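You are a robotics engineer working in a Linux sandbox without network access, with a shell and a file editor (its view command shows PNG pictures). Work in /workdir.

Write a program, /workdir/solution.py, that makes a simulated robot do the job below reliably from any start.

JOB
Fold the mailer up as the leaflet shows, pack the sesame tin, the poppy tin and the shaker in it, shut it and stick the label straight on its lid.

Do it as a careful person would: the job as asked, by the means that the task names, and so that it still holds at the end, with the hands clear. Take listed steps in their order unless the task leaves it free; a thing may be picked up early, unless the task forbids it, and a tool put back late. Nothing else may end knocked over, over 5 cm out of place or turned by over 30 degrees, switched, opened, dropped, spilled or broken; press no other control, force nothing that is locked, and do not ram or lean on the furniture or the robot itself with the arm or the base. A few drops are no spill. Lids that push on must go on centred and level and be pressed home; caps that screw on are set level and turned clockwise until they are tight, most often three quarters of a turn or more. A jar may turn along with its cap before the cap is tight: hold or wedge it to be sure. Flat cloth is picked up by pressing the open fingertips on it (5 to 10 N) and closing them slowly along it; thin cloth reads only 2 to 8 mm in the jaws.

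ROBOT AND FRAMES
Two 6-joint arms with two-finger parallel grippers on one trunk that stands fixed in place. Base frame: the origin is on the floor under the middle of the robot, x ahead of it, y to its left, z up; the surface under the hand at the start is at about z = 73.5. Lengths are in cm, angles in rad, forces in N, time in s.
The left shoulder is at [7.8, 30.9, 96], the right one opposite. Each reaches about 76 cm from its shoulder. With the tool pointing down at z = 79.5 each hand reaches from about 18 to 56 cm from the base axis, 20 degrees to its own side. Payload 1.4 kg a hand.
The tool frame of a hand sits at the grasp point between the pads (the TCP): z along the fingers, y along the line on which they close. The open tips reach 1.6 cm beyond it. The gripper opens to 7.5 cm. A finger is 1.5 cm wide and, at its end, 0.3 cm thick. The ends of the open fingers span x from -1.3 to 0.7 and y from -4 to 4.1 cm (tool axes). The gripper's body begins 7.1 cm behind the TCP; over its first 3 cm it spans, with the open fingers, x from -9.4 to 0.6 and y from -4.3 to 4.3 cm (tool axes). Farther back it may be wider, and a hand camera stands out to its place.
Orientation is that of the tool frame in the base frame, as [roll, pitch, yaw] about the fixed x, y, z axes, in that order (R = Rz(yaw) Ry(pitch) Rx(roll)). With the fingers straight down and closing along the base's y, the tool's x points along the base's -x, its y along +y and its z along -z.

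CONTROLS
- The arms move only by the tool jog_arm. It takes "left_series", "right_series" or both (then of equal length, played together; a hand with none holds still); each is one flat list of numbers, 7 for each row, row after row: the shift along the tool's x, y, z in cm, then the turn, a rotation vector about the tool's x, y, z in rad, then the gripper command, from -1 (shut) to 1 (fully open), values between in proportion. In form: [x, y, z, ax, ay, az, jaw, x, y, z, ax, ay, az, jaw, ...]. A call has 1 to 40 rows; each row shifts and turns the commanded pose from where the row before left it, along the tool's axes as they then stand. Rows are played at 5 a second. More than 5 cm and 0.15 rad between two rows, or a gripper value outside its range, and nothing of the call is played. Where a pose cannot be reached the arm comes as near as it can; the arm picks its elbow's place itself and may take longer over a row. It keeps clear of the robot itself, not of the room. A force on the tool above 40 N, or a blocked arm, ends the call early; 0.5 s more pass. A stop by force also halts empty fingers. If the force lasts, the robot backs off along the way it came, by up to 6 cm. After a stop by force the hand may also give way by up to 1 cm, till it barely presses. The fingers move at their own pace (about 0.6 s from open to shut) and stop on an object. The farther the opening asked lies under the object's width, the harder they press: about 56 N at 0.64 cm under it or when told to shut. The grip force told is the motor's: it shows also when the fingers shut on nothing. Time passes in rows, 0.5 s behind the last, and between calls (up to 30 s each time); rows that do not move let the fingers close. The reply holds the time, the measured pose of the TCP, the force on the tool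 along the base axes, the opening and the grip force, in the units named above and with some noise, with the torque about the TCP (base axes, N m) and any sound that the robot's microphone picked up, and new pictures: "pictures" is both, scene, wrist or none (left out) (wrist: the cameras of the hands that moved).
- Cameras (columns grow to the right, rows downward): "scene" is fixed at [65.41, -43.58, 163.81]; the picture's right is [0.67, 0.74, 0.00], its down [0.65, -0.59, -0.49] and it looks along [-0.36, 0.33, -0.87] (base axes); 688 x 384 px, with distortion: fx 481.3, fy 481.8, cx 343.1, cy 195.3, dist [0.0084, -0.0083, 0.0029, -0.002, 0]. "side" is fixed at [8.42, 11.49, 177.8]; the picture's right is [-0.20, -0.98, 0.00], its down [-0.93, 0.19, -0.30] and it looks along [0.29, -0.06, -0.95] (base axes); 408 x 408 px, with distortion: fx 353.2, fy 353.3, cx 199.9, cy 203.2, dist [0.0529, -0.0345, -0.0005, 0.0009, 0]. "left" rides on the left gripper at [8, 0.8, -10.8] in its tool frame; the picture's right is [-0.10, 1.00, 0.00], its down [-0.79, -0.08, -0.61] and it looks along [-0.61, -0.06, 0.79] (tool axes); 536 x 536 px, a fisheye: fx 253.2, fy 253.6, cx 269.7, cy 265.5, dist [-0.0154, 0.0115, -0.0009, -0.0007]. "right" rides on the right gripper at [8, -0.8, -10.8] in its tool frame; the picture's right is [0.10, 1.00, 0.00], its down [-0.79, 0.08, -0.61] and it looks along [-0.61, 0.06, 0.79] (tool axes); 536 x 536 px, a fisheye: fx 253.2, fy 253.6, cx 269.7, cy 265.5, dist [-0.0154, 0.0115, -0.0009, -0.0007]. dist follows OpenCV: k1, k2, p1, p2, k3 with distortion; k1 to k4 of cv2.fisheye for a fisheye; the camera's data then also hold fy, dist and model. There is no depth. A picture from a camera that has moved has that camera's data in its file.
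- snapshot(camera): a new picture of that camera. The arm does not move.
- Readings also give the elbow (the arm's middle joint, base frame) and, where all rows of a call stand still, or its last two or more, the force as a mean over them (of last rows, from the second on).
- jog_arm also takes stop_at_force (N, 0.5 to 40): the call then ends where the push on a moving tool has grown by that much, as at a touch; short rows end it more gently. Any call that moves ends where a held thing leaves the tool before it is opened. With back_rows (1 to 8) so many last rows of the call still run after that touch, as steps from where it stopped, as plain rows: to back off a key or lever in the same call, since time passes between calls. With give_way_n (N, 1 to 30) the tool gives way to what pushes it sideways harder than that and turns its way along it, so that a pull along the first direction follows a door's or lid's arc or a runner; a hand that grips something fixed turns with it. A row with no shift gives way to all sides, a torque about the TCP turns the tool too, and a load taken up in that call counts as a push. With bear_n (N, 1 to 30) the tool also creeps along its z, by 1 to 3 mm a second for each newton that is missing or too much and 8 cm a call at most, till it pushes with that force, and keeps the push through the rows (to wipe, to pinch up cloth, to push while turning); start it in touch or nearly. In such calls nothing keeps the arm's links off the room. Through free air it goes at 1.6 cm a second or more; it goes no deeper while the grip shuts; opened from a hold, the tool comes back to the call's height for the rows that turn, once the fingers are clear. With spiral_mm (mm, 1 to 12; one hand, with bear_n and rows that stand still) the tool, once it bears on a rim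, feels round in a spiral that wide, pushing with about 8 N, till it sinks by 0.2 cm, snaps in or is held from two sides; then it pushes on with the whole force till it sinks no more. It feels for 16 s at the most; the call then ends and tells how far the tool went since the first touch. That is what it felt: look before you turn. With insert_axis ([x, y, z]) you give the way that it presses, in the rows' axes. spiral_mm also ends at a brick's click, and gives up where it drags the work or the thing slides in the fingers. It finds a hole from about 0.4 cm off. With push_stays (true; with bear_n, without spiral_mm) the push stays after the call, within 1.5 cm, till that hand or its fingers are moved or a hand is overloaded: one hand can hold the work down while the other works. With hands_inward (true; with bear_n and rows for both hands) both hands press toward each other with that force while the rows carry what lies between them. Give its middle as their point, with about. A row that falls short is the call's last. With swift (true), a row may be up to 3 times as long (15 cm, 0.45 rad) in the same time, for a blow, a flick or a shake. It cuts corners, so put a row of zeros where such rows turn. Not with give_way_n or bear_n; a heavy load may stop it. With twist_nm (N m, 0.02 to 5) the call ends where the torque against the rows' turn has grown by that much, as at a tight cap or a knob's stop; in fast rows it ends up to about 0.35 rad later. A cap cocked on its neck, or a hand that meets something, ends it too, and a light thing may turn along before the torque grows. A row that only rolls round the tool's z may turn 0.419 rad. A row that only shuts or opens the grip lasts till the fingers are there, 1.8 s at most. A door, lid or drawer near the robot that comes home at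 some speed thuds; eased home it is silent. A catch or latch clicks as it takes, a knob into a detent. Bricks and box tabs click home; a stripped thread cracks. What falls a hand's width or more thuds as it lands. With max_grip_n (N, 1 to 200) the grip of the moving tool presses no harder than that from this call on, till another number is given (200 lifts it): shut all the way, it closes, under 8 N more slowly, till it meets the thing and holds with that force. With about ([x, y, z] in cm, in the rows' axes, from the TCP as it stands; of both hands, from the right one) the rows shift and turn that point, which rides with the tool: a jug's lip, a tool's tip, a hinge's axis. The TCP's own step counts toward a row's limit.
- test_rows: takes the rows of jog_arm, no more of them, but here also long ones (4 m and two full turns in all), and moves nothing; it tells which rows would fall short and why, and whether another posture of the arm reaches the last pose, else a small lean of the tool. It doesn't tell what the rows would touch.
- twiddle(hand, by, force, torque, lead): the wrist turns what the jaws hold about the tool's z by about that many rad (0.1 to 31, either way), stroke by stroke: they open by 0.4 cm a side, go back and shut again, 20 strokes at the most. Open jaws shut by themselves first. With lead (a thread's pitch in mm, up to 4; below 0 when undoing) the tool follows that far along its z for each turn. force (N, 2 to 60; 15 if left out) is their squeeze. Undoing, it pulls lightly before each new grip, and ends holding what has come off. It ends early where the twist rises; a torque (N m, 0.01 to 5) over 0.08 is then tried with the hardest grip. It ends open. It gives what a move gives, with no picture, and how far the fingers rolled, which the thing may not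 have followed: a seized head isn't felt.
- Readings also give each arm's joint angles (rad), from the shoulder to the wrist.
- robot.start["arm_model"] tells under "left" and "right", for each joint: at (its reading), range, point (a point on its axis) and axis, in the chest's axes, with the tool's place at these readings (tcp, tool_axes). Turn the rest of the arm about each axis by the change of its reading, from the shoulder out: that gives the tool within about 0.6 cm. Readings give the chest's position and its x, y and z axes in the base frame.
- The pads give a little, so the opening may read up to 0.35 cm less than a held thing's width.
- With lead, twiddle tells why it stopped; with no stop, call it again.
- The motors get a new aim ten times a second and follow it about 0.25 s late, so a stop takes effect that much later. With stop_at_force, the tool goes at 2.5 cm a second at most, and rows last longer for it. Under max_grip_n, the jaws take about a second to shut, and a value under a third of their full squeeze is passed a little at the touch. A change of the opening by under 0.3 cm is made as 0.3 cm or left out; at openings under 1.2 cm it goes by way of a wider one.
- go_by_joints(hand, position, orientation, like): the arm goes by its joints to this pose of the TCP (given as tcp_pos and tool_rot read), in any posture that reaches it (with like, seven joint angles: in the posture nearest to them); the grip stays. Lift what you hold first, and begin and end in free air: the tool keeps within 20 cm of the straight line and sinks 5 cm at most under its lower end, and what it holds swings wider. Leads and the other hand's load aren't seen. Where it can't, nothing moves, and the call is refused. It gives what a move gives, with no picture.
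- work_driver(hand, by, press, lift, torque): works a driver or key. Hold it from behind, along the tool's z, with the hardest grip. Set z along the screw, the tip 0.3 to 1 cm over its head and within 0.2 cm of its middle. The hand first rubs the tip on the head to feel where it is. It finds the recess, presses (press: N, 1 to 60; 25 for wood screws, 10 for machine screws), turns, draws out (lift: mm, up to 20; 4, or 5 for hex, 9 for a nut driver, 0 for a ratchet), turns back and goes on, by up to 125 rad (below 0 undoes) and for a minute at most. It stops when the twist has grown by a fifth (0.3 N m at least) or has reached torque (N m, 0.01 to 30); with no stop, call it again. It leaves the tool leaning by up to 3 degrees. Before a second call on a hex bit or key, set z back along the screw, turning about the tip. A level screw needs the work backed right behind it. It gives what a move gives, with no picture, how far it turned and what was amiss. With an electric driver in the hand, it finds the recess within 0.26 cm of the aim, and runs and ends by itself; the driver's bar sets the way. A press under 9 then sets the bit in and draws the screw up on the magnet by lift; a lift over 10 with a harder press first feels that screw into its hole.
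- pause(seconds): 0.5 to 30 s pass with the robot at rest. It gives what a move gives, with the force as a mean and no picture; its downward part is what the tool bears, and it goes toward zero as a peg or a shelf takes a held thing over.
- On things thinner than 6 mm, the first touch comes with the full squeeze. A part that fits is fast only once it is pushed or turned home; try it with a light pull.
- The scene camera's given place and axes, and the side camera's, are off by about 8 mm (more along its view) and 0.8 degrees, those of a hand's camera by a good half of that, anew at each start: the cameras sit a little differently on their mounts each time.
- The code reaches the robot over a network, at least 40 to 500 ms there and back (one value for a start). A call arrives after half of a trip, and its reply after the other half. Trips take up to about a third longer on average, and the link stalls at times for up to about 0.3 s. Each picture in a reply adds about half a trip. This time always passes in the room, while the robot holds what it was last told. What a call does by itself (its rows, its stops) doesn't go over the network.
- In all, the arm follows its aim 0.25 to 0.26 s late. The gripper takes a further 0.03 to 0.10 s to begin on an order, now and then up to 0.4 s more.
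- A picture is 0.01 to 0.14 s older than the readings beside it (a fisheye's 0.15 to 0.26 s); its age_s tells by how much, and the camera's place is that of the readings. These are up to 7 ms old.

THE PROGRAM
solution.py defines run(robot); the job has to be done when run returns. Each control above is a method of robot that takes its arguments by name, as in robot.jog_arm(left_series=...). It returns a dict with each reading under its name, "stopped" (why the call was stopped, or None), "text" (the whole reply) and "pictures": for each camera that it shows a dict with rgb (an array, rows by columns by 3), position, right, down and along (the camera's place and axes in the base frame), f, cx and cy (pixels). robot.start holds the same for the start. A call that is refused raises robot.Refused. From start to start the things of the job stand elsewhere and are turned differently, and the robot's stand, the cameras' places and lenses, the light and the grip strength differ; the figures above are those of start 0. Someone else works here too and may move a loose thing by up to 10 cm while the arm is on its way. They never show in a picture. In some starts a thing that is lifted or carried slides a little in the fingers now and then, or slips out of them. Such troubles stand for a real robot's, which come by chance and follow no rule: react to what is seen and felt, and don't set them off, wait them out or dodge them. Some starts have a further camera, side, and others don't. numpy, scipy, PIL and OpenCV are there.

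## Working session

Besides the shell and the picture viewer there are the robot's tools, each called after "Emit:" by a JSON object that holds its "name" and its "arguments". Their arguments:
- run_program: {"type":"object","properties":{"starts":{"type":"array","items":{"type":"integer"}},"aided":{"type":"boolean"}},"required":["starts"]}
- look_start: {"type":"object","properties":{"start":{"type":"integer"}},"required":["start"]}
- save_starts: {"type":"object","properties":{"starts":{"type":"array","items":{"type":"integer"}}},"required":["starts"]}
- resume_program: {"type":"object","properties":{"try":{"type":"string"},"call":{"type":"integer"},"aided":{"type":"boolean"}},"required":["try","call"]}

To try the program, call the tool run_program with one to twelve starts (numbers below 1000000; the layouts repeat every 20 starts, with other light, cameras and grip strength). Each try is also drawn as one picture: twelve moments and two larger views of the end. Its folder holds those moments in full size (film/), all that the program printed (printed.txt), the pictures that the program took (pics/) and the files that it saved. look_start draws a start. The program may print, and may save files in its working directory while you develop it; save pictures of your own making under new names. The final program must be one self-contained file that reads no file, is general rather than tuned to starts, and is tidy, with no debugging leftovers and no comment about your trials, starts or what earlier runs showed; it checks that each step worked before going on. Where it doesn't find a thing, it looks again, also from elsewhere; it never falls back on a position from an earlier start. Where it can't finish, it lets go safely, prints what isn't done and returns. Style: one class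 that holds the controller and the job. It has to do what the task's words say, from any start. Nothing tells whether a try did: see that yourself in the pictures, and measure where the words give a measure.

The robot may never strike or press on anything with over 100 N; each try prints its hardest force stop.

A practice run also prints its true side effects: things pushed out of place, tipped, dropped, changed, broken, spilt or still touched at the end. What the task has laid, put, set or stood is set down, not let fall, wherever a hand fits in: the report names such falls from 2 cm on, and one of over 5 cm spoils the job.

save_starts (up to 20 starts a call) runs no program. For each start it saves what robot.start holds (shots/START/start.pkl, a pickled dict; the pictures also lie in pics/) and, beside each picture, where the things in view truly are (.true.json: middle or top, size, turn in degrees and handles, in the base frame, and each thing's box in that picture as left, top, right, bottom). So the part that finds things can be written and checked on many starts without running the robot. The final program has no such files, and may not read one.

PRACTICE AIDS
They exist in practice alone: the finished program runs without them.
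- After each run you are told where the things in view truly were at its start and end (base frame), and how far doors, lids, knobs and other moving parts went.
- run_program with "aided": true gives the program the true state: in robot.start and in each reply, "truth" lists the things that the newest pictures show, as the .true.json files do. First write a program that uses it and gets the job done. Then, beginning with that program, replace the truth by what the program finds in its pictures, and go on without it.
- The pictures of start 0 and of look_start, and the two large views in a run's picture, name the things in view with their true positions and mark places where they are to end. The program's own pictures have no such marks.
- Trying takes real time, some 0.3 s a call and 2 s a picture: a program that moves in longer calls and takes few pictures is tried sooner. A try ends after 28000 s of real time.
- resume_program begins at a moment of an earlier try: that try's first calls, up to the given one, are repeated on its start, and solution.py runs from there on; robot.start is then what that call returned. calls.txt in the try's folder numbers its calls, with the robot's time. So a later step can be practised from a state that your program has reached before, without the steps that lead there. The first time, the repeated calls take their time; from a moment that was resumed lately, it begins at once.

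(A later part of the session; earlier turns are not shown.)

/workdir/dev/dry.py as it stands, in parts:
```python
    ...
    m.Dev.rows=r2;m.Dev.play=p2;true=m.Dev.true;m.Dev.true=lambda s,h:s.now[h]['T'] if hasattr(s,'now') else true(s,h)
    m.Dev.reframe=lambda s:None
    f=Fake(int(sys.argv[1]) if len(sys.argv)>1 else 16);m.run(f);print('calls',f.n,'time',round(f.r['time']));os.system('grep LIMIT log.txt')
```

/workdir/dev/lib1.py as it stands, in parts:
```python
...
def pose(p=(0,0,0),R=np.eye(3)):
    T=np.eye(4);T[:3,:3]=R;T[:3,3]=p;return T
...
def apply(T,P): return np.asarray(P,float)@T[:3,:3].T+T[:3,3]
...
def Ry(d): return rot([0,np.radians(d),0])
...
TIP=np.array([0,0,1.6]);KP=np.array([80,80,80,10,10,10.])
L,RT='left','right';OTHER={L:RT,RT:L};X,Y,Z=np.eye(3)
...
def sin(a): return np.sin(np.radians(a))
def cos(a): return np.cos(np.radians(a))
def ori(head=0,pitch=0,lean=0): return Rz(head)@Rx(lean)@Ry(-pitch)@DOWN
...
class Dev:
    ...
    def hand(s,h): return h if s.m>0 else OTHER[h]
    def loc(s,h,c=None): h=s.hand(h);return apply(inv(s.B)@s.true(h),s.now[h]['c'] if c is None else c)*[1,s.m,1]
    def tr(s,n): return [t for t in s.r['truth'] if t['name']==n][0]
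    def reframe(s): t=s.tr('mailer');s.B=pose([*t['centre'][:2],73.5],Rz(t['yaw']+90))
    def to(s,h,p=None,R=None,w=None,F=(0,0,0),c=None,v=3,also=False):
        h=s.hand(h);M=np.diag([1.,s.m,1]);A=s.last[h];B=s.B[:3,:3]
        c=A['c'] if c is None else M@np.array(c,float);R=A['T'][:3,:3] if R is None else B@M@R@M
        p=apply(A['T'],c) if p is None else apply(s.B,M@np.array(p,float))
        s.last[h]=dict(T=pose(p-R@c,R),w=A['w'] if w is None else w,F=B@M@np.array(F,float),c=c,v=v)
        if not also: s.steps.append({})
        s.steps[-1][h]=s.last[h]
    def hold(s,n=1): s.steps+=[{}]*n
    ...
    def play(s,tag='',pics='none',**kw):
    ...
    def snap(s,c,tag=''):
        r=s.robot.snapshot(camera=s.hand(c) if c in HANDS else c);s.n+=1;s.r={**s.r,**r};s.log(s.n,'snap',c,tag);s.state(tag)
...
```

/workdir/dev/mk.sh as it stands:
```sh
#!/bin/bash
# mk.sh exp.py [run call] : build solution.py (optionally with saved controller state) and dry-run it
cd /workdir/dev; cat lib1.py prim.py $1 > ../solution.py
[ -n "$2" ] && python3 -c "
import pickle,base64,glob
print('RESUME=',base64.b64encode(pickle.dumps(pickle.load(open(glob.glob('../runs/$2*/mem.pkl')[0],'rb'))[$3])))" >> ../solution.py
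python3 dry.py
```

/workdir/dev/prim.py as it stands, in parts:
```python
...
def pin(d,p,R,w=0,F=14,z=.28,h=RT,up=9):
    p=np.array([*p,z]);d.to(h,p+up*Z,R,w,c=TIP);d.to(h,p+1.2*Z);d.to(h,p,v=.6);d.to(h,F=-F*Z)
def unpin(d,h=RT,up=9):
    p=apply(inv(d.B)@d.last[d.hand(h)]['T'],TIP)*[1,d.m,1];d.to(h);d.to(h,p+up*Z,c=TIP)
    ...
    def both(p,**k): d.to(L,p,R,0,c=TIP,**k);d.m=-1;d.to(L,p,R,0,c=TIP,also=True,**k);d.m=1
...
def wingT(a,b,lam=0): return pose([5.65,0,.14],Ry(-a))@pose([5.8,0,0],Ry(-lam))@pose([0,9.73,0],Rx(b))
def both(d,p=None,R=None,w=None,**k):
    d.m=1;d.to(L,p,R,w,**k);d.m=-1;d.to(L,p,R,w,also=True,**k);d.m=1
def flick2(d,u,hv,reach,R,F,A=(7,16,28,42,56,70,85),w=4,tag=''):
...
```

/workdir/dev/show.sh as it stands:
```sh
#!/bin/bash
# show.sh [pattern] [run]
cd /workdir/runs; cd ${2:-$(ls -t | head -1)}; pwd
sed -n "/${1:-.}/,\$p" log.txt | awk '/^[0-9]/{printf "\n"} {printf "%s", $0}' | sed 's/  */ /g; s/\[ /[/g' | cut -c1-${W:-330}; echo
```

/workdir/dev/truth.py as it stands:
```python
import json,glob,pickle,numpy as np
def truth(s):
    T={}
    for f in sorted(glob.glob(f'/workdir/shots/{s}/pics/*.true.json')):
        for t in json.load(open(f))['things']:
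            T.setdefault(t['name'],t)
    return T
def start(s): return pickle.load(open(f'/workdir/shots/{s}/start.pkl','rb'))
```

```bash
cd /workdir/dev && cat >> prim.py <<'E'
def foldflat(d,u,hv,reach,pitch,w=4,tag='',F=6):
    c=[.5,w/2,1.6];r=reach-1.3
    both(d,[u,hv+reach+1.5,6],ori(0,pitch,-28),w,c=c);both(d,[u,hv+reach+.8,.5]);both(d,[u,hv+reach-.6,.6],v=1)
    for a in(20,40,60,80,100,120,140,160): both(d,[u,hv+r*cos(a)+.3*sin(a),.28+r*sin(a)-.3*cos(a)],ori(0,pitch,np.interp(a,[20,100],[-28,-12])))
    both(d,[u,hv-r,.6],F=-2*Z);both(d,F=-F*Z);d.play('flat '+tag,'wrist')
    for a in(150,120,90,70): both(d,[u,hv+r*cos(a)+.3*sin(a),.6+r*sin(a)])
    both(d,[u,hv+2,9]);d.play('free','both');d.reframe()
def tilt(d,u,hinge,a,R,z=3,v=17.2,shift=0,**k):
    T=pose([hinge+shift,0,0],Ry(a))@pose([-hinge,0,0]);both(d,apply(T,[u,v,z]),T[:3,:3]@R,c=TIP,**k)
E
cat > e4.py <<'E'
def job(d):
    both(d,[10,16,10],ori(0,10,-8))
    flick2(d,18.9,9.73,4.97,ori(0,18,-10),10,tag='wings')
    foldflat(d,18.9,9.73,4.97,18,tag='wings')
    flick2(d,0,17.3,5.7,ori(0,5,-8),12,tag='sides')
    foldflat(d,0,17.2,5.7,5,tag='sides')
    R=ori(0,35);both(d,[1,17.2,9],R,6,c=TIP);both(d,[1,17.2,3]);d.hold();both(d,w=0);d.hold(2);d.play('pinch','scene')
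    for a in(15,30,45,60): tilt(d,1,5.65,a,R,shift=-a/7)
    d.play('tilt','scene')
    for a in(45,30,15,0): tilt(d,1,5.65,a,R,shift=-a/7)
    d.play('back','scene');both(d,w=3);R=ori(0,-10);both(d,[-1,17.2,3],R);both(d,w=0);d.hold(2)
    for a in(15,30,45,60,70): tilt(d,-1,-5.65,-a,R,shift=a/7)
    d.play('tilt','scene')
    for a in(45,30,15,0): tilt(d,-1,-5.65,-a,R,shift=a/7)
    d.hold();both(d,w=4);both(d,[-1,17.2,9],ori(0,0));d.play('back','both')
E
./mk.sh e4.py 019 8
```

```text
calls 15 time 48
```

Emit:
{"name": "resume_program", "arguments": {"try": "019_start16", "call": 8, "aided": true}}

```text
start 16: the program ran to its end; ended at 79 s after 15 calls; force stops 0; side effects: none; picture: runs/020_start16/film.png
truly, at the start (base frame, cm): mailer middle [28.3, -1.7, 73.6], turned -89.0 degrees; sesame tin middle [66.3, 25.2, 74.7], turned -146.0 degrees; mailer inside top [28.7, -1.7, 73.8], turned -89.0 degrees; poppy tin middle [54.9, 18.0, 74.7], turned -46.0 degrees; shaker middle [45.6, 27.9, 75.2], turned 151.0 degrees; label middle [48.3, -29.9, 81.0], turned -102.0 degrees; mailer left inner wall middle [27.8, 18.5, 73.6], turned to 0.0 degrees (shut 90.0, open 0.0); mailer left wall top middle [27.9, 15.3, 73.6], turned to 0.0 degrees (shut 90.0, open 0.0); mailer left back ear middle [36.4, 11.5, 73.6], turned to 0.0 degrees (shut 90.0, open 0.0); mailer left outer wall middle [28.0, 12.1, 73.6], turned to 0.0 degrees (shut 90.0, open 0.0); mailer left lid wing middle [45.0, 10.5, 73.6], turned to 0.0 degrees (shut 90.0, open 0.0); mailer right outer wall middle [28.6, -15.4, 73.6], turned to 0.0 degrees (shut 90.0, open 0.0); mailer right front ear middle [20.2, -14.9, 73.6], turned to -0.0 degrees (shut 90.0, open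 0.0); mailer front wall middle [19.8, -1.9, 73.6], turned to -0.0 degrees (shut 90.0, open 0.0); mailer right wall top middle [28.7, -18.7, 73.6], turned to 0.0 degrees (shut 90.0, open 0.0); mailer left front ear middle [19.6, 11.1, 73.6], turned to -0.0 degrees (shut 90.0, open 0.0)
truly, at the end (base frame, cm): mailer middle [38.2, -1.1, 73.7], turned -89.0 degrees; sesame tin middle [66.3, 25.2, 74.7], turned -146.0 degrees; mailer inside top [38.6, -1.0, 73.8], turned -89.0 degrees; poppy tin middle [54.1, 37.3, 74.7], turned -22.0 degrees; shaker middle [47.3, 41.2, 75.2], turned 170.0 degrees; label middle [48.3, -29.9, 81.0], turned -102.0 degrees; mailer left wall top middle [38.0, 15.9, 73.7], turned to 1.1 degrees (shut 90.0, open 0.0); mailer left inner wall middle [38.0, 19.1, 74.1], turned to 7.8 degrees (shut 90.0, open 0.0); mailer right wall top middle [38.5, -18.0, 73.7], turned to -0.2 degrees (shut 90.0, open 0.0); mailer right inner wall middle [38.5, -21.2, 73.8], turned to 2.6 degrees (shut 90.0, open 0.0); mailer left outer wall middle [38.1, 12.7, 73.6], turned to -0.0 degrees (shut 90.0, open 0.0); mailer right outer wall middle [38.4, -14.8, 73.7], turned to 0.0 degrees (shut 90.0, open 0.0); mailer right front ear middle [30.0, -14.1, 73.7], turned to 1.1 degrees (shut 90.0, open 0.0); mailer left front ear middle [29.7, 11.8, 73.7], turned to 0.1 degrees (shut 90.0, open 0.0); mailer left back ear middle [46.5, 12.0, 73.7], turned to 0.1 degrees (shut 90.0, open 0.0); mailer right back ear middle [46.8, -13.9, 73.7], turned to 0.9 degrees (shut 90.0, open 0.0)
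truly, parts that move: mailer left inner wall turns from 90 (shut) to 0 (open) degrees: 0 at the start, -0.1 to 7.8 on the way, 7.8 at the end; mailer left wall top turns from 90 (shut) to 0 (open) degrees: 0 at the start, 0 to 1.1 on the way, 1.1 at the end; mailer left back ear turns from 90 (shut) to 0 (open) degrees: 0 at the start, 0 to 0.1 on the way, 0.1 at the end; mailer left outer wall turns from 90 (shut) to 0 (open) degrees: 0 at the start, -0.1 to 0.2 on the way, -0 at the end; mailer left lid wing turns from 90 (shut) to 0 (open) degrees: 0 at the start, -0.1 to 5.2 on the way, 0.7 at the end; mailer right outer wall turns from 90 (shut) to 0 (open) degrees: 0 at the start, 0 to 0.8 on the way, 0 at the end; mailer right front ear turns from 90 (shut) to 0 (open) degrees: -0 at the start, -0 to 1.2 on the way, 1.1 at the end; mailer front wall turns from 90 (shut) to 0 (open) degrees: -0 at the start, -0 to -0 on the way, -0 at the end
```

```bash
cd /workdir/dev && ./show.sh
```

```text
/workdir/runs/020_start16

9 push wings t 35 l [18.5 14.6 -0.2] e [-0.4 -0.1 -0.2] F [-11 13 5] w 4.0 r [18.5 -14.7 0.1] e [-0.4 0. 0.1] F [-12 -15 5] w 4.1 M=[37.5,3.8,73.7]-1/0
10 flick t 37 l [15.4 14.1 0.4] e [-3.1 4.1 -4.3] F [1 8 1] w 4.0 r [15.4 -15. 0.3] e [-3.1 -4.9 -4.7] F [-10 -12 2] w 4.0 LLW=5 M=[34.4,3.4,73.7]-1/0 RBE=1 RLW=2 ROW=1
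11 off t 38 l [18.4 14.6 6.4] e [-0.1 4.5 -0.4] F [-12 9 -2] w 4.0 r [18.1 -14.6 5.4] e [-0.5 -4.5 -1.4] F [-9 -8 -2] w 4.0 M=[37.6,4.1,76.0]-2/10 RLW=4
12 flat wings t 42 l [18.4 6.2 0.1] e [-0.5 0.2 -0.5] F [10 -4 4] w 4.0 r [18.5 -6.6 0.3] e [-0.4 -0.5 -0.3] F [2 1 7] w 4.0 LLW=1 M=[38.1,3.8,73.7]-2/0 RLW=1 ROW=0
13 free t 44 l [18.8 11.6 8.9] e [-0.1 -0.1 -0.1] F [-2 0 -2] w 4.0 r [18.9 -11.9 9. ] e [0. -0.2 -0. ] F [-13 -5 -2] w 4.0 
14 push sides t 48 l [-0.5 23.7 -0.1] e [-0.5 0.7 -0.1] F [-4 16 5] w 4.1 r [-0.2 -22.2 0.1] e [-0.2 0.8 0.1] F [-1 -12 2] w 4.1 M=[38.2,4.4,73.7]-2/0 RFE=1
15 flick t 50 l [-1.3 17.3 4. ] e [-0.8 -1.2 -1.6] F [-4 0 0] w 4.0 r [-0.9 -16.3 3.6] e [-0.7 0.6 -2.2] F [-3 -2 0] w 4.0 LIW=8 M=[38.1,0.4,73.7]0/0 RIW=3 RWT=-1
16 off t 51 l [-0.6 18.3 7.6] e [-0.1 -0.3 -0. ] F [-2 1 -2] w 4.0 r [-0.6 -18.7 7.4] e [-0.2 -0.1 -0.2] F [5 3 -3] w 4.0 
17 flat sides t 55 l [-0.3 13. 0.2] e [-0.3 0.2 -0.4] F [-1 2 7] w 4.0 r [-0.3 -13.2 0.3] e [-0.3 -0.4 -0.3] F [-5 -3 6] w 4.0 LWT=1 M=[38.2,-1.1,73.6]1/0 RWT=0
18 free t 57 l [-0.1 19.1 8.9] e [-0.1 -0.1 -0.1] F [0 -1 -4] w 4.0 r [-0.1 -19.2 9.1] e [-0.1 -0. 0.1] F [-2 1 -3] w 4.0 M=[38.2,-1.1,73.7]1/0
19 pinch t 61 l [0.6 17.6 2.5] e [-0.4 0.4 -0.5] F [-2 2 0] w 0.0 r [0.5 -17.3 3. ] e [-0.5 -0.1 -0. ] F [0 1 1] w 0.0 
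20 tilt t 64 l [-2.7 17.2 5.4] e [-0. -0. -0.2] F [-5 0 0] w 0.0 r [-2.7 -17.2 5.6] e [-0.1 -0. 0.1] F [-9 -2 2] w 0.0 
21 back t 67 l [0.8 17.2 2.8] e [-0.2 0. -0.2] F [2 -1 0] w 0.0 r [0.6 -17.2 3. ] e [-0.4 -0. 0. ] F [3 0 0] w 0.0 
22 tilt t 74 l [2.9 17.4 5.1] e [-0.3 0.2 -0.3] F [0 0 6] w 0.0 r [2.7 -17.3 5.4] e [-0.5 -0.1 -0. ] F [1 0 6] w 0.0 
23 back t 79 l [-1. 17.2 8.9] e [0. -0. -0.1] F [7 -4 0] w 4.0 r [-1.2 -17.1 9. ] e [-0.2 0.1 -0. ] F [8 2 0] w 4.0 
```

```bash
cd /workdir/dev && cat >> prim.py <<'E'
def lift(d,hinge,out,reach,R,side,F,As=((15,35),(15,35,55)),w=3,hold=14,tag=''):
    out=np.array([*out,0.]);c=[0,side*w/2,1.6];o=np.array([*hinge,0.]);p=o+reach*out
    d.to(L,p+1.2*out+5*Z,R,w,c=c)
    for A in As:
        d.to(L,p+out+Z);d.to(L,p+.8*out,v=.5);d.to(L,F=-3*Z)
        d.to(L,p,F=-4*Z-2*out,v=.4);d.to(L,F=-4*Z-F*out);d.to(RT,F=-hold*Z+.5*F*out,also=True);d.hold()
        for a in A: r=cos(a)*out+sin(a)*Z;d.to(L,o+reach*r,F=-F*r+2*(cos(a)*Z-sin(a)*out),v=9)
        d.hold();d.to(L,o+reach*r+out+Z,v=9);d.to(RT,F=-hold*Z,also=True);d.to(L,p+1.5*out+3*Z);d.play('flick '+tag)
def flat(d,hinge,out,reach,Rf,side,w=3,tag='',F=6,pics='none'):
    out=np.array([*out,0.]);c=[0,side*w/2,1.6];o=np.array([*hinge,0.]);r=reach-1.3
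    at=lambda a,z=.28:o+(r*cos(a)+.3*sin(a))*out+(z+r*sin(a)-.3*cos(a))*Z
    d.to(L,o+(reach+.8)*out+.2*Z,Rf(28),w,c=c);d.to(L,o+(reach-.6)*out+.3*Z,v=1)
    for a in(20,40,60,80,100,120,140,160): d.to(L,at(a),Rf(np.interp(a,[20,100],[28,12])),F=2*(cos(a)*Z-sin(a)*out))
    d.to(L,at(180),F=-2*Z);d.to(L,F=-F*Z);d.play('flat '+tag,pics)
    for a in(150,120,90,70): d.to(L,at(a,.6))
    d.to(L,o+3*out+9*Z);d.play('free');d.reframe()
E
sed -i 's|np.linalg.norm(b\[.F.\]-a\[.F.\])/7|np.linalg.norm(b["F"]-a["F"])/(7 if b["v"]<8 else 30)|' lib1.py
cat > e4.py <<'E'
def job(d):
    both(d,[15,16,10],ori(0,18,-10));d.play('look','wrist')
    for d.m in(1,-1):
        pin(d,(18.9,-3),ori(0,20,15));d.play('pin');d.reframe()
        lift(d,(18.9,9.73),(0,1),4.97,ori(0,18,-8),1,9,tag='wing')
        flat(d,(18.5,9.73),(0,1),4.97,lambda b:ori(0,18,-b),1,tag='wing')
        unpin(d);d.to(RT,[15,-16,10])
    d.m=1;both(d,[0,20,10],ori(0,5,-8));d.play('look','wrist')
    for d.m in(1,-1):
        pin(d,(0,0),ori(0,10,15));d.play('pin');d.reframe()
        lift(d,(0,17.3),(0,1),5.7,ori(0,3,-8),1,9,tag='side')
        flat(d,(0,17.1),(0,1),5.7,lambda b:ori(0,3,-b),1,tag='side')
        unpin(d);d.to(RT,[0,-20,10])
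    d.m=1;d.to(L,[15,12,10]);pin(d,(1,-3),ori(20,15,25),F=16);d.play('pin','both');d.reframe()
    def at(a,lam,z=2.5,**k): T=wingT(a,0,lam);d.to(L,apply(T,[6.5,0,z]),T[:3,:3]@ori(0,18),c=TIP,**k)
    at(0,0,8,w=5);at(0,0);d.to(L,w=0);d.hold(2);d.play('pinch')
    for a,lam in((20,0),(40,0),(55,-15),(70,-30),(90,-45)): at(a,lam);d.play('swing')
    d.snap('scene');at(40,-10);d.to(L,w=4);at(40,-10,8);d.play('free','scene')
E
./mk.sh e4.py 019 8
```

```text
calls 31 time 96
```

Emit:
{"name": "resume_program", "arguments": {"try": "019_start16", "call": 8, "aided": true}}

```text
start 16: the program ran to its end; ended at 125 s after 31 calls; force stops 0; side effects: gift box is still touched; picture: runs/021_start16/film.png
truly, at the start (base frame, cm): mailer middle [28.3, -1.7, 73.6], turned -89.0 degrees; sesame tin middle [66.3, 25.2, 74.7], turned -146.0 degrees; mailer inside top [28.7, -1.7, 73.8], turned -89.0 degrees; poppy tin middle [54.9, 18.0, 74.7], turned -46.0 degrees; shaker middle [45.6, 27.9, 75.2], turned 151.0 degrees; label middle [48.3, -29.9, 81.0], turned -102.0 degrees; mailer left inner wall middle [27.8, 18.5, 73.6], turned to 0.0 degrees (shut 90.0, open 0.0); mailer left wall top middle [27.9, 15.3, 73.6], turned to 0.0 degrees (shut 90.0, open 0.0); mailer left back ear middle [36.4, 11.5, 73.6], turned to 0.0 degrees (shut 90.0, open 0.0); mailer left outer wall middle [28.0, 12.1, 73.6], turned to 0.0 degrees (shut 90.0, open 0.0); mailer left lid wing middle [45.0, 10.5, 73.6], turned to 0.0 degrees (shut 90.0, open 0.0); mailer right outer wall middle [28.6, -15.4, 73.6], turned to 0.0 degrees (shut 90.0, open 0.0); mailer right front ear middle [20.2, -14.9, 73.6], turned to -0.0 degrees (shut 90.0, open 0.0); mailer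 front wall middle [19.8, -1.9, 73.6], turned to -0.0 degrees (shut 90.0, open 0.0); mailer right wall top middle [28.7, -18.7, 73.6], turned to 0.0 degrees (shut 90.0, open 0.0); mailer left front ear middle [19.6, 11.1, 73.6], turned to -0.0 degrees (shut 90.0, open 0.0)
truly, at the end (base frame, cm): mailer middle [36.8, 4.7, 73.6], turned -87.0 degrees; sesame tin middle [66.3, 25.2, 74.7], turned -146.0 degrees; mailer inside top [37.2, 4.8, 73.8], turned -87.0 degrees; poppy tin middle [54.1, 37.3, 74.7], turned -22.0 degrees; shaker middle [47.3, 41.2, 75.2], turned 170.0 degrees; label middle [48.3, -29.9, 81.0], turned -102.0 degrees; mailer back wall middle [45.2, 5.2, 74.5], turned to 17.8 degrees (shut 90.0, open 0.0); mailer right outer wall middle [37.6, -9.0, 73.7], turned to 0.8 degrees (shut 90.0, open 0.0); mailer front wall middle [28.3, 4.3, 73.7], turned to 0.3 degrees (shut 90.0, open 0.0); mailer left lid wing middle [52.2, 15.3, 79.1], turned to 88.9 degrees (shut 90.0, open 0.0); mailer right back ear middle [45.8, -7.8, 74.5], turned to 0.4 degrees (shut 90.0, open 0.0); mailer right front ear middle [29.1, -8.7, 73.7], turned to 1.4 degrees (shut 90.0, open 0.0); mailer right wall top middle [37.7, -12.2, 73.7], turned to 0.9 degrees (shut 90.0, open 0.0); mailer lid middle [53.2, 5.6, 77.0], turned to -0.6 degrees (shut 90.0, open 0.0); mailer left back ear middle [44.4, 18.1, 74.5], turned to 0.3 degrees (shut 90.0, open 0.0); mailer right inner wall middle [37.9, -15.4, 73.9], turned to 1.4 degrees (shut 90.0, open 0.0)
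truly, parts that move: mailer left inner wall turns from 90 (shut) to 0 (open) degrees: 0 at the start, 0 to 154.2 on the way, 79.5 at the end; mailer left wall top turns from 90 (shut) to 0 (open) degrees: 0 at the start, -0.4 to 25.8 on the way, 9.6 at the end; mailer left back ear turns from 90 (shut) to 0 (open) degrees: 0 at the start, 0 to 0.4 on the way, 0.3 at the end; mailer left outer wall turns from 90 (shut) to 0 (open) degrees: 0 at the start, -0.1 to 1 on the way, 1 at the end; mailer left lid wing turns from 90 (shut) to 0 (open) degrees: 0 at the start, 0 to 172 on the way, 88.9 at the end; mailer right outer wall turns from 90 (shut) to 0 (open) degrees: 0 at the start, 0 to 2.5 on the way, 0.8 at the end; mailer right front ear turns from 90 (shut) to 0 (open) degrees: -0 at the start, -0 to 2.3 on the way, 1.4 at the end; mailer front wall turns from 90 (shut) to 0 (open) degrees: -0 at the start, -0 to 0.3 on the way, 0.3 at the end
```

```bash
cd /workdir/dev && ./show.sh
```

```text
/workdir/runs/021_start16

9 look t 32 l [14.8 15.9 9.9] e [-0.2 -0.1 -0.1] F [0 0 1] w 0.0 r [15. -15.9 9.9] e [-0. 0.1 -0.1] F [-11 -4 0] w 0.0 
10 pin t 36 r [18.9 -3.3 0.4] e [-0. -0.3 0.1] F [6 3 16] w 0.0 
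11 flick wing t 40 l [18.7 16.3 2.7] e [-0.2 0.1 -0.3] F [4 -2 1] w 3.0 r [18.6 -3.1 0.3] e [-0.3 -0.1 -0. ] F [-10 -5 18] w 0.0 
12 flick wing t 44 l [18.7 16.5 2.9] e [-0.2 0.3 -0.1] F [2 -1 3] w 3.0 r [18.6 -3.1 0.3] e [-0.3 -0.1 0. ] F [-2 -1 15] w 0.0 LLW=6
13 flat wing t 47 l [18.4 6.3 0.6] e [-0.1 0.3 0.1] F [1 0 7] w 3.0 LLW=172
14 free t 49 l [18.6 12.8 9.1] e [0.1 0.1 0.1] F [13 -2 0] w 3.0 LLW=89
15 pin t 54 l [18.4 2.9 -0. ] e [-0.5 -0.1 -0.3] F [-7 2 15] w 0.0 r [14.8 -16.2 9.8] e [-0.2 -0.2 -0.2] F [3 2 1] w 0.0 
16 flick wing t 58 l [18.4 3.1 0. ] e [-0.5 0.1 -0.3] F [-4 1 15] w 0.0 r [18.7 -16.1 3. ] e [-0.2 0.1 0. ] F [-2 1 0] w 3.0 M=[37.6,4.2,73.7]-1/0
17 flick wing t 62 l [18.4 3.1 0. ] e [-0.5 0.1 -0.3] F [2 -1 15] w 0.0 r [18.6 -16.3 2.8] e [-0.3 -0.1 -0.2] F [10 4 -1] w 3.0 M=[37.6,4.4,73.7]-1/0
18 flat wing t 66 r [18. -6.5 0.5] e [-0.5 -0.5 -0.1] F [5 4 7] w 3.0 
19 free t 68 r [18.7 -12.8 9.1] e [0.2 -0.1 0.1] F [6 3 0] w 3.0 RLW=1
20 look t 72 l [-0.4 20.2 9.9] e [-0.4 0.2 -0.1] F [6 -1 0] w 0.0 r [-0.1 -20.2 10. ] e [-0.1 -0.2 -0. ] F [0 0 0] w 3.0 M=[37.7,4.3,73.7]-1/0
21 pin t 75 r [-0.4 -0.3 0.5] e [-0.4 -0.3 0.2] F [-1 -2 18] w 0.0 M=[37.7,4.3,73.6]-1/0
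22 flick side t 79 l [-0.1 24.8 2.8] e [-0.1 0.3 -0.2] F [-6 -1 2] w 3.0 r [-0.5 -0.2 0.5] e [-0.4 -0.3 0.2] F [-2 -2 16] w 0.0 LIW=2
23 flick side t 83 l [-0.2 24.6 2.8] e [-0.2 0.1 -0.2] F [-8 -2 1] w 3.0 r [-0.6 -0.1 0.5] e [-0.5 -0.2 0.2] F [2 2 17] w 0.0 LIW=12 LWT=5
24 flat side t 86 l [-0.4 13.7 0.4] e [-0.4 1. -0.2] F [-3 2 9] w 3.0 LIW=154 LWT=26
25 free t 88 l [-0.1 20.1 9. ] e [-0.1 0. 0. ] F [-2 0 -3] w 3.0 LIW=80 LOW=1 LWT=10
26 pin t 94 l [-0.3 0.2 0.2] e [-0.3 0.2 -0.1] F [2 -1 16] w 0.0 r [-0.3 -20.2 9.9] e [-0.3 -0.2 -0.1] F [2 1 0] w 0.0 
27 flick side t 98 l [-0.4 0.1 0.2] e [-0.4 0.1 -0.1] F [4 -1 14] w 0.0 r [-0.5 -24.8 2.9] e [-0.5 -0.3 -0.1] F [-4 1 3] w 3.0 M=[37.7,4.4,73.6]-1/0 RIW=1
28 flick side t 102 l [-0.4 0.1 0.2] e [-0.4 0.1 -0.1] F [1 0 16] w 0.0 r [-0.4 -24.6 3. ] e [-0.4 -0.1 0. ] F [0 0 3] w 3.0 M=[37.7,4.5,73.6]-1/0 RIW=0 RWT=-1
29 flat side t 106 r [-0.3 -13.1 0.4] e [-0.3 -0.4 -0.2] F [4 0 5] w 3.0 RIW=1 RWT=1
30 free t 107 r [-0.1 -20.2 9. ] e [-0.1 -0.1 -0. ] F [0 1 -2] w 3.0 
31 pin t 114 l [14.8 12. 10. ] e [-0.2 -0. -0. ] F [-4 1 -1] w 0.0 r [0.6 -3.2 0.5] e [-0.4 -0.2 0.2] F [1 2 20] w 0.0 
32 pinch t 118 l [17.7 10. 2.3] e [-0.3 0.3 -0.3] F [-1 0 1] w 0.2 LLW=90
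33 swing t 119 l [16.3 10. 6. ] e [-0. 0.3 -0.7] F [10 -2 -2] w 0.2 BW=15 L=5 LLW=89
34 swing t 120 l [13.4 10.2 9.4] e [-0.1 0.5 -0.6] F [5 -1 1] w 0.2 BW=35 M=[37.5,4.6,73.6]0/0
35 swing t 121 l [12.1 10.9 10.1] e [-0.3 1.1 -0.9] F [11 -2 -10] w 0.2 BW=41 L=-2 LLW=88 M=[37.0,4.7,73.7]3/0
36 swing t 122 l [10.9 11.3 10.8] e [-0.1 1.6 -0.9] F [8 0 -7] w 0.2 BW=46 L=-6 LLW=87 M=[36.6,4.9,73.9]5/1 RFE=1 ROW=2
37 swing t 123 l [8.6 11.7 12. ] e [0.2 2. -0.3] F [5 -2 -2] w 0.2 BW=54 L=-8 LLW=85 M=[36.0,5.1,74.1]8/2 RFE=2
38 snap scene 
39 free t 125 l [11.5 9.8 13.9] e [-0.3 0. -0.2] F [8 -2 -2] w 4.0 BW=18 L=-1 LLW=89 M=[36.8,4.7,73.6]3/0 RFE=1 ROW=1
```

```bash
cd /workdir/dev && cat > e5.py <<'E'
def job(d):
    both(d,[15,16,10],ori(0,18,-10));d.play('look','wrist');out=open('res.txt','w')
    for d.m in(1,-1):
        pin(d,(18.9,-3),ori(0,20,15),F=16);d.play('pin');name='mailer %s lid wing'%d.hand(L)
        for lean,pitch,w,F in((8,18,3,9),(8,18,6,9),(16,18,4,5),(16,18,4,9),(16,18,4,15),(30,18,4,9),(45,18,4,9),(60,10,4,9),(20,18,0,9),(35,18,0,9),(16,10,4,9),(16,30,4,9)):
            d.reframe();R=ori(0,pitch,-lean);c=[0,w/2,1.6];p=np.array([18.9,14.7,0])
            d.to(L,p+Y+2*Z,R,w,c=c);d.to(L,p+.8*Y,v=.6);d.to(L,F=-3*Z);d.to(L,p,F=-3*Z-2*Y,v=.4);d.to(L,F=-3*Z-F*Y);d.to(RT,F=-16*Z+.5*F*Y,also=True);d.play('push','wrist' if (lean,F,pitch)==(16,9,18) else 'none')
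            q=d.loc(L);s=f'{d.hand(L)[0]} {lean} {pitch} {w} {F} at {q[1]:.2f} {q[2]:.2f} F {d.r[d.hand(L)+"_wrist_force"][1]:.0f}';t=d.r['time']
            for z in(.5,1,1):
                d.to(L,p+z*Z,F=-F*Y+1*Z,v=9);d.play('up');f=d.r[d.hand(L)+'_wrist_force']
                s+=f' | t {d.r["time"]-t:.1f} dz {d.loc(L)[2]-q[2]:.2f} edge {4.97*sin(d.tr(name)["now"]):.2f} F {f[1]:.0f} {f[2]:.0f}'
            print(s,file=out,flush=True);d.to(L,p+Y+2*Z);d.to(RT,F=-16*Z,also=True);d.to(L,p-Y+Z);d.to(L,p-Y,F=-4*Z);d.to(L,p+2*Z);d.play('off')
        d.to(L,[15,16,10],ori(0,18,-10));unpin(d);d.to(RT,[15,-16,10])
E
./mk.sh e5.py 019 8 2>&1 | tail -3
```

```text
    def tr(s,n): return [t for t in s.r['truth'] if t['name']==n][0]
                        ~~~~~~~~~~~~~~~~~~~~~~~~~~~~~~~~~~~~~~~~~^^^
IndexError: list index out of range
```

Emit:
{"name": "resume_program", "arguments": {"try": "019_start16", "call": 8, "aided": true}}

```text
start 16: the program ran to its end; ended at 67 s after 26 calls; force stops 0; side effects: gift box lid is still touched; gift box left dust is still touched; picture: runs/022_start16/film.png
truly, at the start (base frame, cm): mailer middle [28.3, -1.7, 73.6], turned -89.0 degrees; sesame tin middle [66.3, 25.2, 74.7], turned -146.0 degrees; mailer inside top [28.7, -1.7, 73.8], turned -89.0 degrees; poppy tin middle [54.9, 18.0, 74.7], turned -46.0 degrees; shaker middle [45.6, 27.9, 75.2], turned 151.0 degrees; label middle [48.3, -29.9, 81.0], turned -102.0 degrees; mailer left inner wall middle [27.8, 18.5, 73.6], turned to 0.0 degrees (shut 90.0, open 0.0); mailer left wall top middle [27.9, 15.3, 73.6], turned to 0.0 degrees (shut 90.0, open 0.0); mailer left back ear middle [36.4, 11.5, 73.6], turned to 0.0 degrees (shut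 90.0, open 0.0); mailer left outer wall middle [28.0, 12.1, 73.6], turned to 0.0 degrees (shut 90.0, open 0.0); mailer left lid wing middle [45.0, 10.5, 73.6], turned to 0.0 degrees (shut 90.0, open 0.0); mailer right outer wall middle [28.6, -15.4, 73.6], turned to 0.0 degrees (shut 90.0, open 0.0); mailer right front ear middle [20.2, -14.9, 73.6], turned to -0.0 degrees (shut 90.0, open 0.0); mailer front wall middle [19.8, -1.9, 73.6], turned to -0.0 degrees (shut 90.0, open 0.0); mailer right wall top middle [28.7, -18.7, 73.6], turned to 0.0 degrees (shut 90.0, open 0.0); mailer left front ear middle [19.6, 11.1, 73.6], turned to -0.0 degrees (shut 90.0, open 0.0)
truly, at the end (base frame, cm): mailer middle [37.7, 4.0, 73.7], turned -91.0 degrees; sesame tin middle [66.3, 25.2, 74.7], turned -146.0 degrees; mailer inside top [38.1, 4.0, 73.8], turned -91.0 degrees; poppy tin middle [54.1, 37.3, 74.7], turned -22.0 degrees; shaker middle [47.3, 41.2, 75.2], turned 170.0 degrees; label middle [48.3, -29.9, 81.0], turned -102.0 degrees; mailer left lid wing middle [54.9, 15.6, 73.7], turned to 2.6 degrees (shut 90.0, open 0.0); mailer lid middle [54.6, 3.7, 73.6], turned to 0.0 degrees (shut 90.0, open 0.0); mailer tuck flap middle [62.6, 3.6, 73.6], turned to 0.1 degrees (shut 90.0, open 0.0); mailer right lid wing middle [54.5, -8.1, 73.6], turned to 0.1 degrees (shut 90.0, open 0.0); mailer left back ear middle [46.3, 16.8, 73.7], turned to 0.1 degrees (shut 90.0, open 0.0); mailer back wall middle [46.2, 3.9, 73.6], turned to -0.0 degrees (shut 90.0, open 0.0); mailer right back ear middle [45.9, -9.1, 73.7], turned to 0.1 degrees (shut 90.0, open 0.0); mailer left outer wall middle [37.9, 17.7, 73.7], turned to -0.0 degrees (shut 90.0, open 0.0); mailer left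 wall top middle [37.9, 21.0, 73.7], turned to 0.3 degrees (shut 90.0, open 0.0); mailer left inner wall middle [37.9, 24.1, 73.7], turned to -0.0 degrees (shut 90.0, open 0.0)
truly, parts that move: mailer left inner wall turns from 90 (shut) to 0 (open) degrees: 0 at the start, 0 to 0 on the way, -0 at the end; mailer left wall top turns from 90 (shut) to 0 (open) degrees: 0 at the start, 0 to 0.3 on the way, 0.3 at the end; mailer left back ear turns from 90 (shut) to 0 (open) degrees: 0 at the start, 0 to 0.1 on the way, 0.1 at the end; mailer left outer wall turns from 90 (shut) to 0 (open) degrees: 0 at the start, 0 to 0 on the way, -0 at the end; mailer left lid wing turns from 90 (shut) to 0 (open) degrees: 0 at the start, 0 to 14.1 on the way, 2.6 at the end; mailer right outer wall turns from 90 (shut) to 0 (open) degrees: 0 at the start, 0 to 0 on the way, 0 at the end; mailer right front ear turns from 90 (shut) to 0 (open) degrees: -0 at the start, -0 to -0 on the way, 0 at the end; mailer front wall turns from 90 (shut) to 0 (open) degrees: -0 at the start, -0 to -0 on the way, -0 at the end
```

```bash
cd /workdir/runs && cat $(ls -t | head -1)/res.txt
```

```text
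l 8 18 3 9 at 14.97 0.02 F 9 | t 0.7 dz 0.16 edge 0.03 F 11 -3 | t 1.5 dz 1.30 edge 1.21 F 11 -2 | t 2.3 dz 1.28 edge 1.21 F 10 -1
l 8 18 6 9 at 14.99 -0.00 F 15 | t 0.7 dz 0.43 edge 0.24 F 12 -3 | t 1.5 dz 1.12 edge 0.95 F 9 -1 | t 2.3 dz 1.10 edge 0.96 F 9 -1
l 16 18 4 5 at 14.93 -0.08 F 9 | t 0.8 dz 0.34 edge 0.11 F 4 -4 | t 1.6 dz 1.50 edge 0.07 F -0 -2 | t 2.3 dz 1.54 edge 0.07 F -0 -2
l 16 18 4 9 at 15.00 0.03 F 12 | t 0.9 dz 0.26 edge 0.16 F 9 -3 | t 1.6 dz 0.94 edge 0.85 F 10 -2 | t 2.4 dz 0.93 edge 0.88 F 10 -3
```

```bash
cd /workdir/dev && ./show.sh | tail -12; ls ../runs/022_start16/pics | tail; python3 -c "
import cv2,glob
f=sorted(glob.glob('../runs/022_start16/pics/*left.png'))[-1]
im=cv2.imread(f);c=im[230:390,200:400];cv2.imwrite('v.png',cv2.resize(c,None,fx=6,fy=6,interpolation=cv2.INTER_CUBIC))"
```

```text
24 up t 54 l [18.1 11.3 1.5] e [-0.8 -3.4 0.5] F [2 0 -2] w 4.0 
25 off t 56 l [18.5 14.4 1.6] e [-0.4 -0.3 -0.4] F [-2 1 -4] w 4.0 r [18.6 -3. 0.3] e [-0.3 0. -0. ] F [-1 -3 18] w 0.0 LLW=0
26 push t 58 l [18.6 15. 0. ] e [-0.3 0.3 0. ] F [-2 12 1] w 4.0 r [18.6 -2.9 0.3] e [-0.3 0.1 0. ] F [-7 -8 18] w 0.0 
27 up t 59 l [18.6 15.1 0.3] e [-0.3 0.4 -0.2] F [6 9 -3] w 4.0 LLW=2
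28 up t 60 l [18.6 15. 1. ] e [-0.3 0.3 -0. ] F [2 10 -2] w 4.0 LLW=10
29 up t 60 l [18.6 15. 1. ] e [-0.3 0.3 -0. ] F [2 10 -3] w 4.0 
30 off t 62 l [18.6 14.6 1.5] e [-0.3 -0.1 -0.5] F [10 -1 -3] w 4.0 r [18.6 -3. 0.3] e [-0.3 0. -0. ] F [-1 -2 18] w 0.0 LLW=0
31 push t 65 l [18.8 15.1 0. ] e [-0.1 0.4 0. ] F [4 16 2] w 4.1 r [18.6 -3. 0.3] e [-0.3 -0. 0. ] F [-11 -13 20] w 0.0 
32 up t 66 left hand SHORT: row 1 (row 1: the arm would meet the other arm; short by 1.0 cm and 0.017 l [18.8 15.1 0.3] e [-0.1 0.4 -0.2] F [3 16 0] w 4.1 LLW=3
33 up t 66 left hand SHORT: row 1 (row 1: the arm would meet the other arm; short by 10.5 cm and 0.34 l [18.9 15.1 0.2] e [-0. 0.4 -0.8] F [0 16 0] w 4.1 
34 up t 67 left hand SHORT: row 1 (row 1: the arm would meet the other arm; short by 10.6 cm and 0.34 l [18.9 15.1 0.2] e [-0. 0.4 -0.8] F [-1 17 1] w 4.1 

013_right.json
013_right.png
014_left.json
014_left.png
014_right.json
014_right.png
035_left.json
035_left.png
035_right.json
035_right.png
```

View /workdir/dev/v.png

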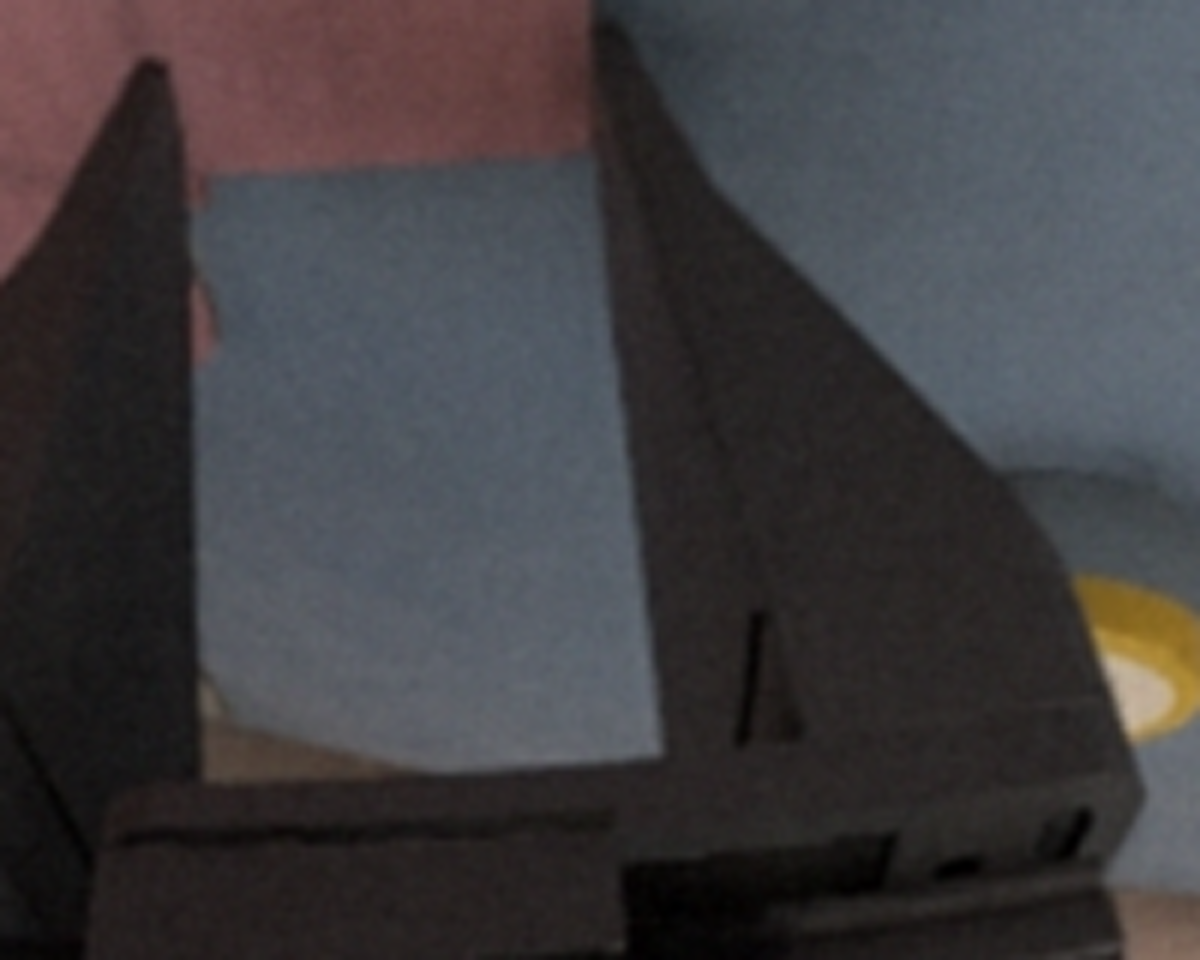

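```bash
cd /workdir/dev && sed -i "s/    m.Dev.reframe=lambda s:None/    m.Dev.reframe=lambda s:None;tr=m.Dev.tr;m.Dev.tr=lambda s,n:dict(now=45) if n.startswith('mailer ') else tr(s,n)/" dry.py && cat > e5.py <<'E'
def job(d):
    both(d,[15,16,10],ori(0,18,-10));d.play('look','wrist');out=open('res.txt','w')
    for d.m in(-1,1):
        pin(d,(18.9,-7.5),ori(0,20,15),F=16);d.play('pin');name='mailer %s lid wing'%d.hand(L)
        for lean,pitch,w,F in((8,18,4,10),(16,18,4,10),(30,18,4,10),(45,18,4,10),(60,10,4,10),(20,18,0,10),(35,18,0,10),(55,18,0,10),(16,10,4,10),(16,35,4,10),(30,45,4,10)):
            d.reframe();R=ori(0,pitch,-lean);c=[0,w/2,1.6];p=np.array([18.9,14.7,0])
            d.to(L,p+Y+2*Z,R,w,c=c);d.to(L,p+.8*Y,v=.6);d.to(L,F=-3*Z);d.to(L,p,F=-3*Z-2*Y,v=.4);d.to(L,F=-3*Z-F*Y);d.to(RT,F=-16*Z+.3*F*Y,also=True);d.play('push')
            q=d.loc(L);s=f'{d.hand(L)[0]} {lean} {pitch} {w} at {q[1]:.2f} {q[2]:.2f} e {4.97*sin(d.tr(name)["now"]):.2f} F {d.r[d.hand(L)+"_wrist_force"][1]:.0f}';t=d.r['time']
            for F in(10,8,6,4,2):
                d.to(L,p+Z,F=-F*Y+1*Z,v=.5);d.play('up');f=d.r[d.hand(L)+'_wrist_force'];e=4.97*sin(d.tr(name)["now"])
                s+=f' |{F}: {d.loc(L)[2]-q[2]:.2f} {e:.2f} F {f[1]:.0f}'
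                if e<.3: break
            print(s,file=out,flush=True);d.to(L,p+Y+2*Z);d.to(RT,F=-16*Z,also=True);d.to(L,p-Y+Z);d.to(L,p-Y,F=-4*Z);d.to(L,p+2*Z);d.play('off')
        d.to(L,[15,16,10],ori(0,18,-10));unpin(d);d.to(RT,[15,-16,10])
E
./mk.sh e5.py 019 8 2>&1 | tail -8
```

```text
66 off rbody-table:1.0
81 push rcam-table:1.0
87 off rcam-table:1.0
138 push lbody-table:1.0
144 off lbody-table:1.0
159 push lcam-table:1.0
165 off lcam-table:1.0
calls 157 time 219
```

Emit:
{"name": "resume_program", "arguments": {"try": "019_start16", "call": 8, "aided": true}}

```text
start 16: the program ran to its end; ended at 117 s after 63 calls; force stops 3, the hardest at 40 N; side effects: gift box right dust is still touched; picture: runs/023_start16/film.png
truly, at the start (base frame, cm): mailer middle [28.3, -1.7, 73.6], turned -89.0 degrees; sesame tin middle [66.3, 25.2, 74.7], turned -146.0 degrees; mailer inside top [28.7, -1.7, 73.8], turned -89.0 degrees; poppy tin middle [54.9, 18.0, 74.7], turned -46.0 degrees; shaker middle [45.6, 27.9, 75.2], turned 151.0 degrees; label middle [48.3, -29.9, 81.0], turned -102.0 degrees; mailer left inner wall middle [27.8, 18.5, 73.6], turned to 0.0 degrees (shut 90.0, open 0.0); mailer left wall top middle [27.9, 15.3, 73.6], turned to 0.0 degrees (shut 90.0, open 0.0); mailer left back ear middle [36.4, 11.5, 73.6], turned to 0.0 degrees (shut 90.0, open 0.0); mailer left outer wall middle [28.0, 12.1, 73.6], turned to 0.0 degrees (shut 90.0, open 0.0); mailer left lid wing middle [45.0, 10.5, 73.6], turned to 0.0 degrees (shut 90.0, open 0.0); mailer right outer wall middle [28.6, -15.4, 73.6], turned to 0.0 degrees (shut 90.0, open 0.0); mailer right front ear middle [20.2, -14.9, 73.6], turned to -0.0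 degrees (shut 90.0, open 0.0); mailer front wall middle [19.8, -1.9, 73.6], turned to -0.0 degrees (shut 90.0, open 0.0); mailer right wall top middle [28.7, -18.7, 73.6], turned to 0.0 degrees (shut 90.0, open 0.0); mailer left front ear middle [19.6, 11.1, 73.6], turned to -0.0 degrees (shut 90.0, open 0.0)
truly, at the end (base frame, cm): mailer middle [37.3, 8.6, 73.7], turned -87.0 degrees; sesame tin middle [66.3, 25.2, 74.7], turned -146.0 degrees; mailer inside top [37.7, 8.6, 73.8], turned -87.0 degrees; poppy tin middle [54.1, 37.3, 74.7], turned -22.0 degrees; shaker middle [47.3, 41.2, 75.2], turned 170.0 degrees; label middle [48.3, -29.9, 81.0], turned -102.0 degrees; mailer lid middle [54.2, 9.4, 73.6], turned to 0.0 degrees (shut 90.0, open 0.0); mailer right lid wing middle [54.8, -2.4, 74.1], turned to 12.2 degrees (shut 90.0, open 0.0); mailer tuck flap middle [62.2, 9.8, 73.7], turned to 0.3 degrees (shut 90.0, open 0.0); mailer right back ear middle [46.3, -4.0, 73.7], turned to 0.2 degrees (shut 90.0, open 0.0); mailer left lid wing middle [53.8, 21.2, 73.7], turned to 0.5 degrees (shut 90.0, open 0.0); mailer back wall middle [45.8, 9.0, 73.7], turned to -0.0 degrees (shut 90.0, open 0.0); mailer left back ear middle [45.1, 22.0, 73.7], turned to 0.3 degrees (shut 90.0, open 0.0); mailer right wall top middle [38.0, -8.3, 73.7], turned to 0.3 degrees (shut 90.0, open 0.0); mailer right outer wall middle [37.9, -5.1, 73.7], turned to 0.0 degrees (shut 90.0, open 0.0); mailer right inner wall middle [38.2, -11.5, 73.7], turned to -0.0 degrees (shut 90.0, open 0.0)
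truly, parts that move: mailer left inner wall turns from 90 (shut) to 0 (open) degrees: 0 at the start, 0 to 0 on the way, -0 at the end; mailer left wall top turns from 90 (shut) to 0 (open) degrees: 0 at the start, 0 to 0.3 on the way, 0.3 at the end; mailer left back ear turns from 90 (shut) to 0 (open) degrees: 0 at the start, 0 to 0.3 on the way, 0.3 at the end; mailer left outer wall turns from 90 (shut) to 0 (open) degrees: 0 at the start, 0 to 0 on the way, 0 at the end; mailer left lid wing turns from 90 (shut) to 0 (open) degrees: 0 at the start, 0 to 0.5 on the way, 0.5 at the end; mailer right outer wall turns from 90 (shut) to 0 (open) degrees: 0 at the start, 0 to 0 on the way, 0 at the end; mailer right front ear turns from 90 (shut) to 0 (open) degrees: -0 at the start, -0 to -0 on the way, 0 at the end; mailer front wall turns from 90 (shut) to 0 (open) degrees: -0 at the start, -0 to -0 on the way, -0 at the end
```

```bash
cd /workdir/runs && cat $(ls -t | head -1)/res.txt; grep -E 'SHORT|stopped' $(ls -t | head -1)/log.txt
```

```text
r 8 18 4 at 14.25 0.23 e -0.00 F -15 |10: 1.11 0.89 F -3 |8: 1.31 1.13 F -2 |6: 1.25 1.12 F -2 |4: 1.16 1.10 F -8 |2: 1.72 -0.00 F 2
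r 16 18 4 at 14.20 0.32 e -0.00 F -8 |10: 0.61 0.52 F -11 |8: 1.03 1.08 F -11 |6: 1.89 0.00 F 2
r 30 18 4 at 14.22 0.26 e 0.00 F -8 |10: 3.15 0.01 F -3
r 45 18 4 at 14.19 0.20 e 0.02 F -9 |10: 0.91 0.83 F -8 |8: 0.92 0.90 F -6 |6: 1.07 1.00 F -5 |4: 1.07 0.99 F -2 |2: 1.17 -0.00 F -1
r 60 10 4 at 13.87 0.19 e -0.00 F -9 |10: 1.56 1.52 F -8 |8: 2.36 0.27 F 1
r 20 18 0 at 14.38 0.17 e 0.23 F -12 |10: 0.99 1.10 F -6 |8: 1.23 1.37 F -5 |6: 1.35 1.54 F -4 |4: 1.28 1.46 F -3 |2: 1.12 1.26 F -1
r 35 18 0 at 14.36 0.03 e 0.16 F -11 |10: 2.30 0.50 F -2 |8: 3.11 0.50 F 1 |6: 2.81 0.50 F 2 |4: 2.52 0.50 F -0 |2: 2.09 0.50 F 2
r 55 18 0 at 14.34 0.55 e 0.29 F -0 |10: 2.45 0.31 F 0 |8: 2.17 0.31 F 0 |6: 1.92 0.31 F 1 |4: 1.65 0.31 F 0 |2: 1.44 0.31 F -0
r 16 10 4 at 14.33 0.23 e 0.29 F -9 |10: 0.93 1.19 F -11 |8: 1.26 1.59 F -13 |6: 1.40 1.63 F -3 |4: 1.26 1.59 F -7 |2: 0.96 1.23 F 0
r 16 35 4 at 14.31 0.52 e 0.33 F 0 |10: 2.46 3.36 F 0 |8: 2.56 3.41 F 0 |6: 2.57 1.58 F 1 |4: 2.44 1.58 F 4 |2: 1.79 1.58 F 0
51 push t 92 stopped in row 12 (right hand): the force on the tool passed its limit at 40 N (the readin
65 push t 111 stopped in row 13 (right hand): the force on the tool passed its limit at 40 N (the readin
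71 off t 117 stopped in row 6 (right hand): the force on the tool passed its limit at 40 N (the reading
```

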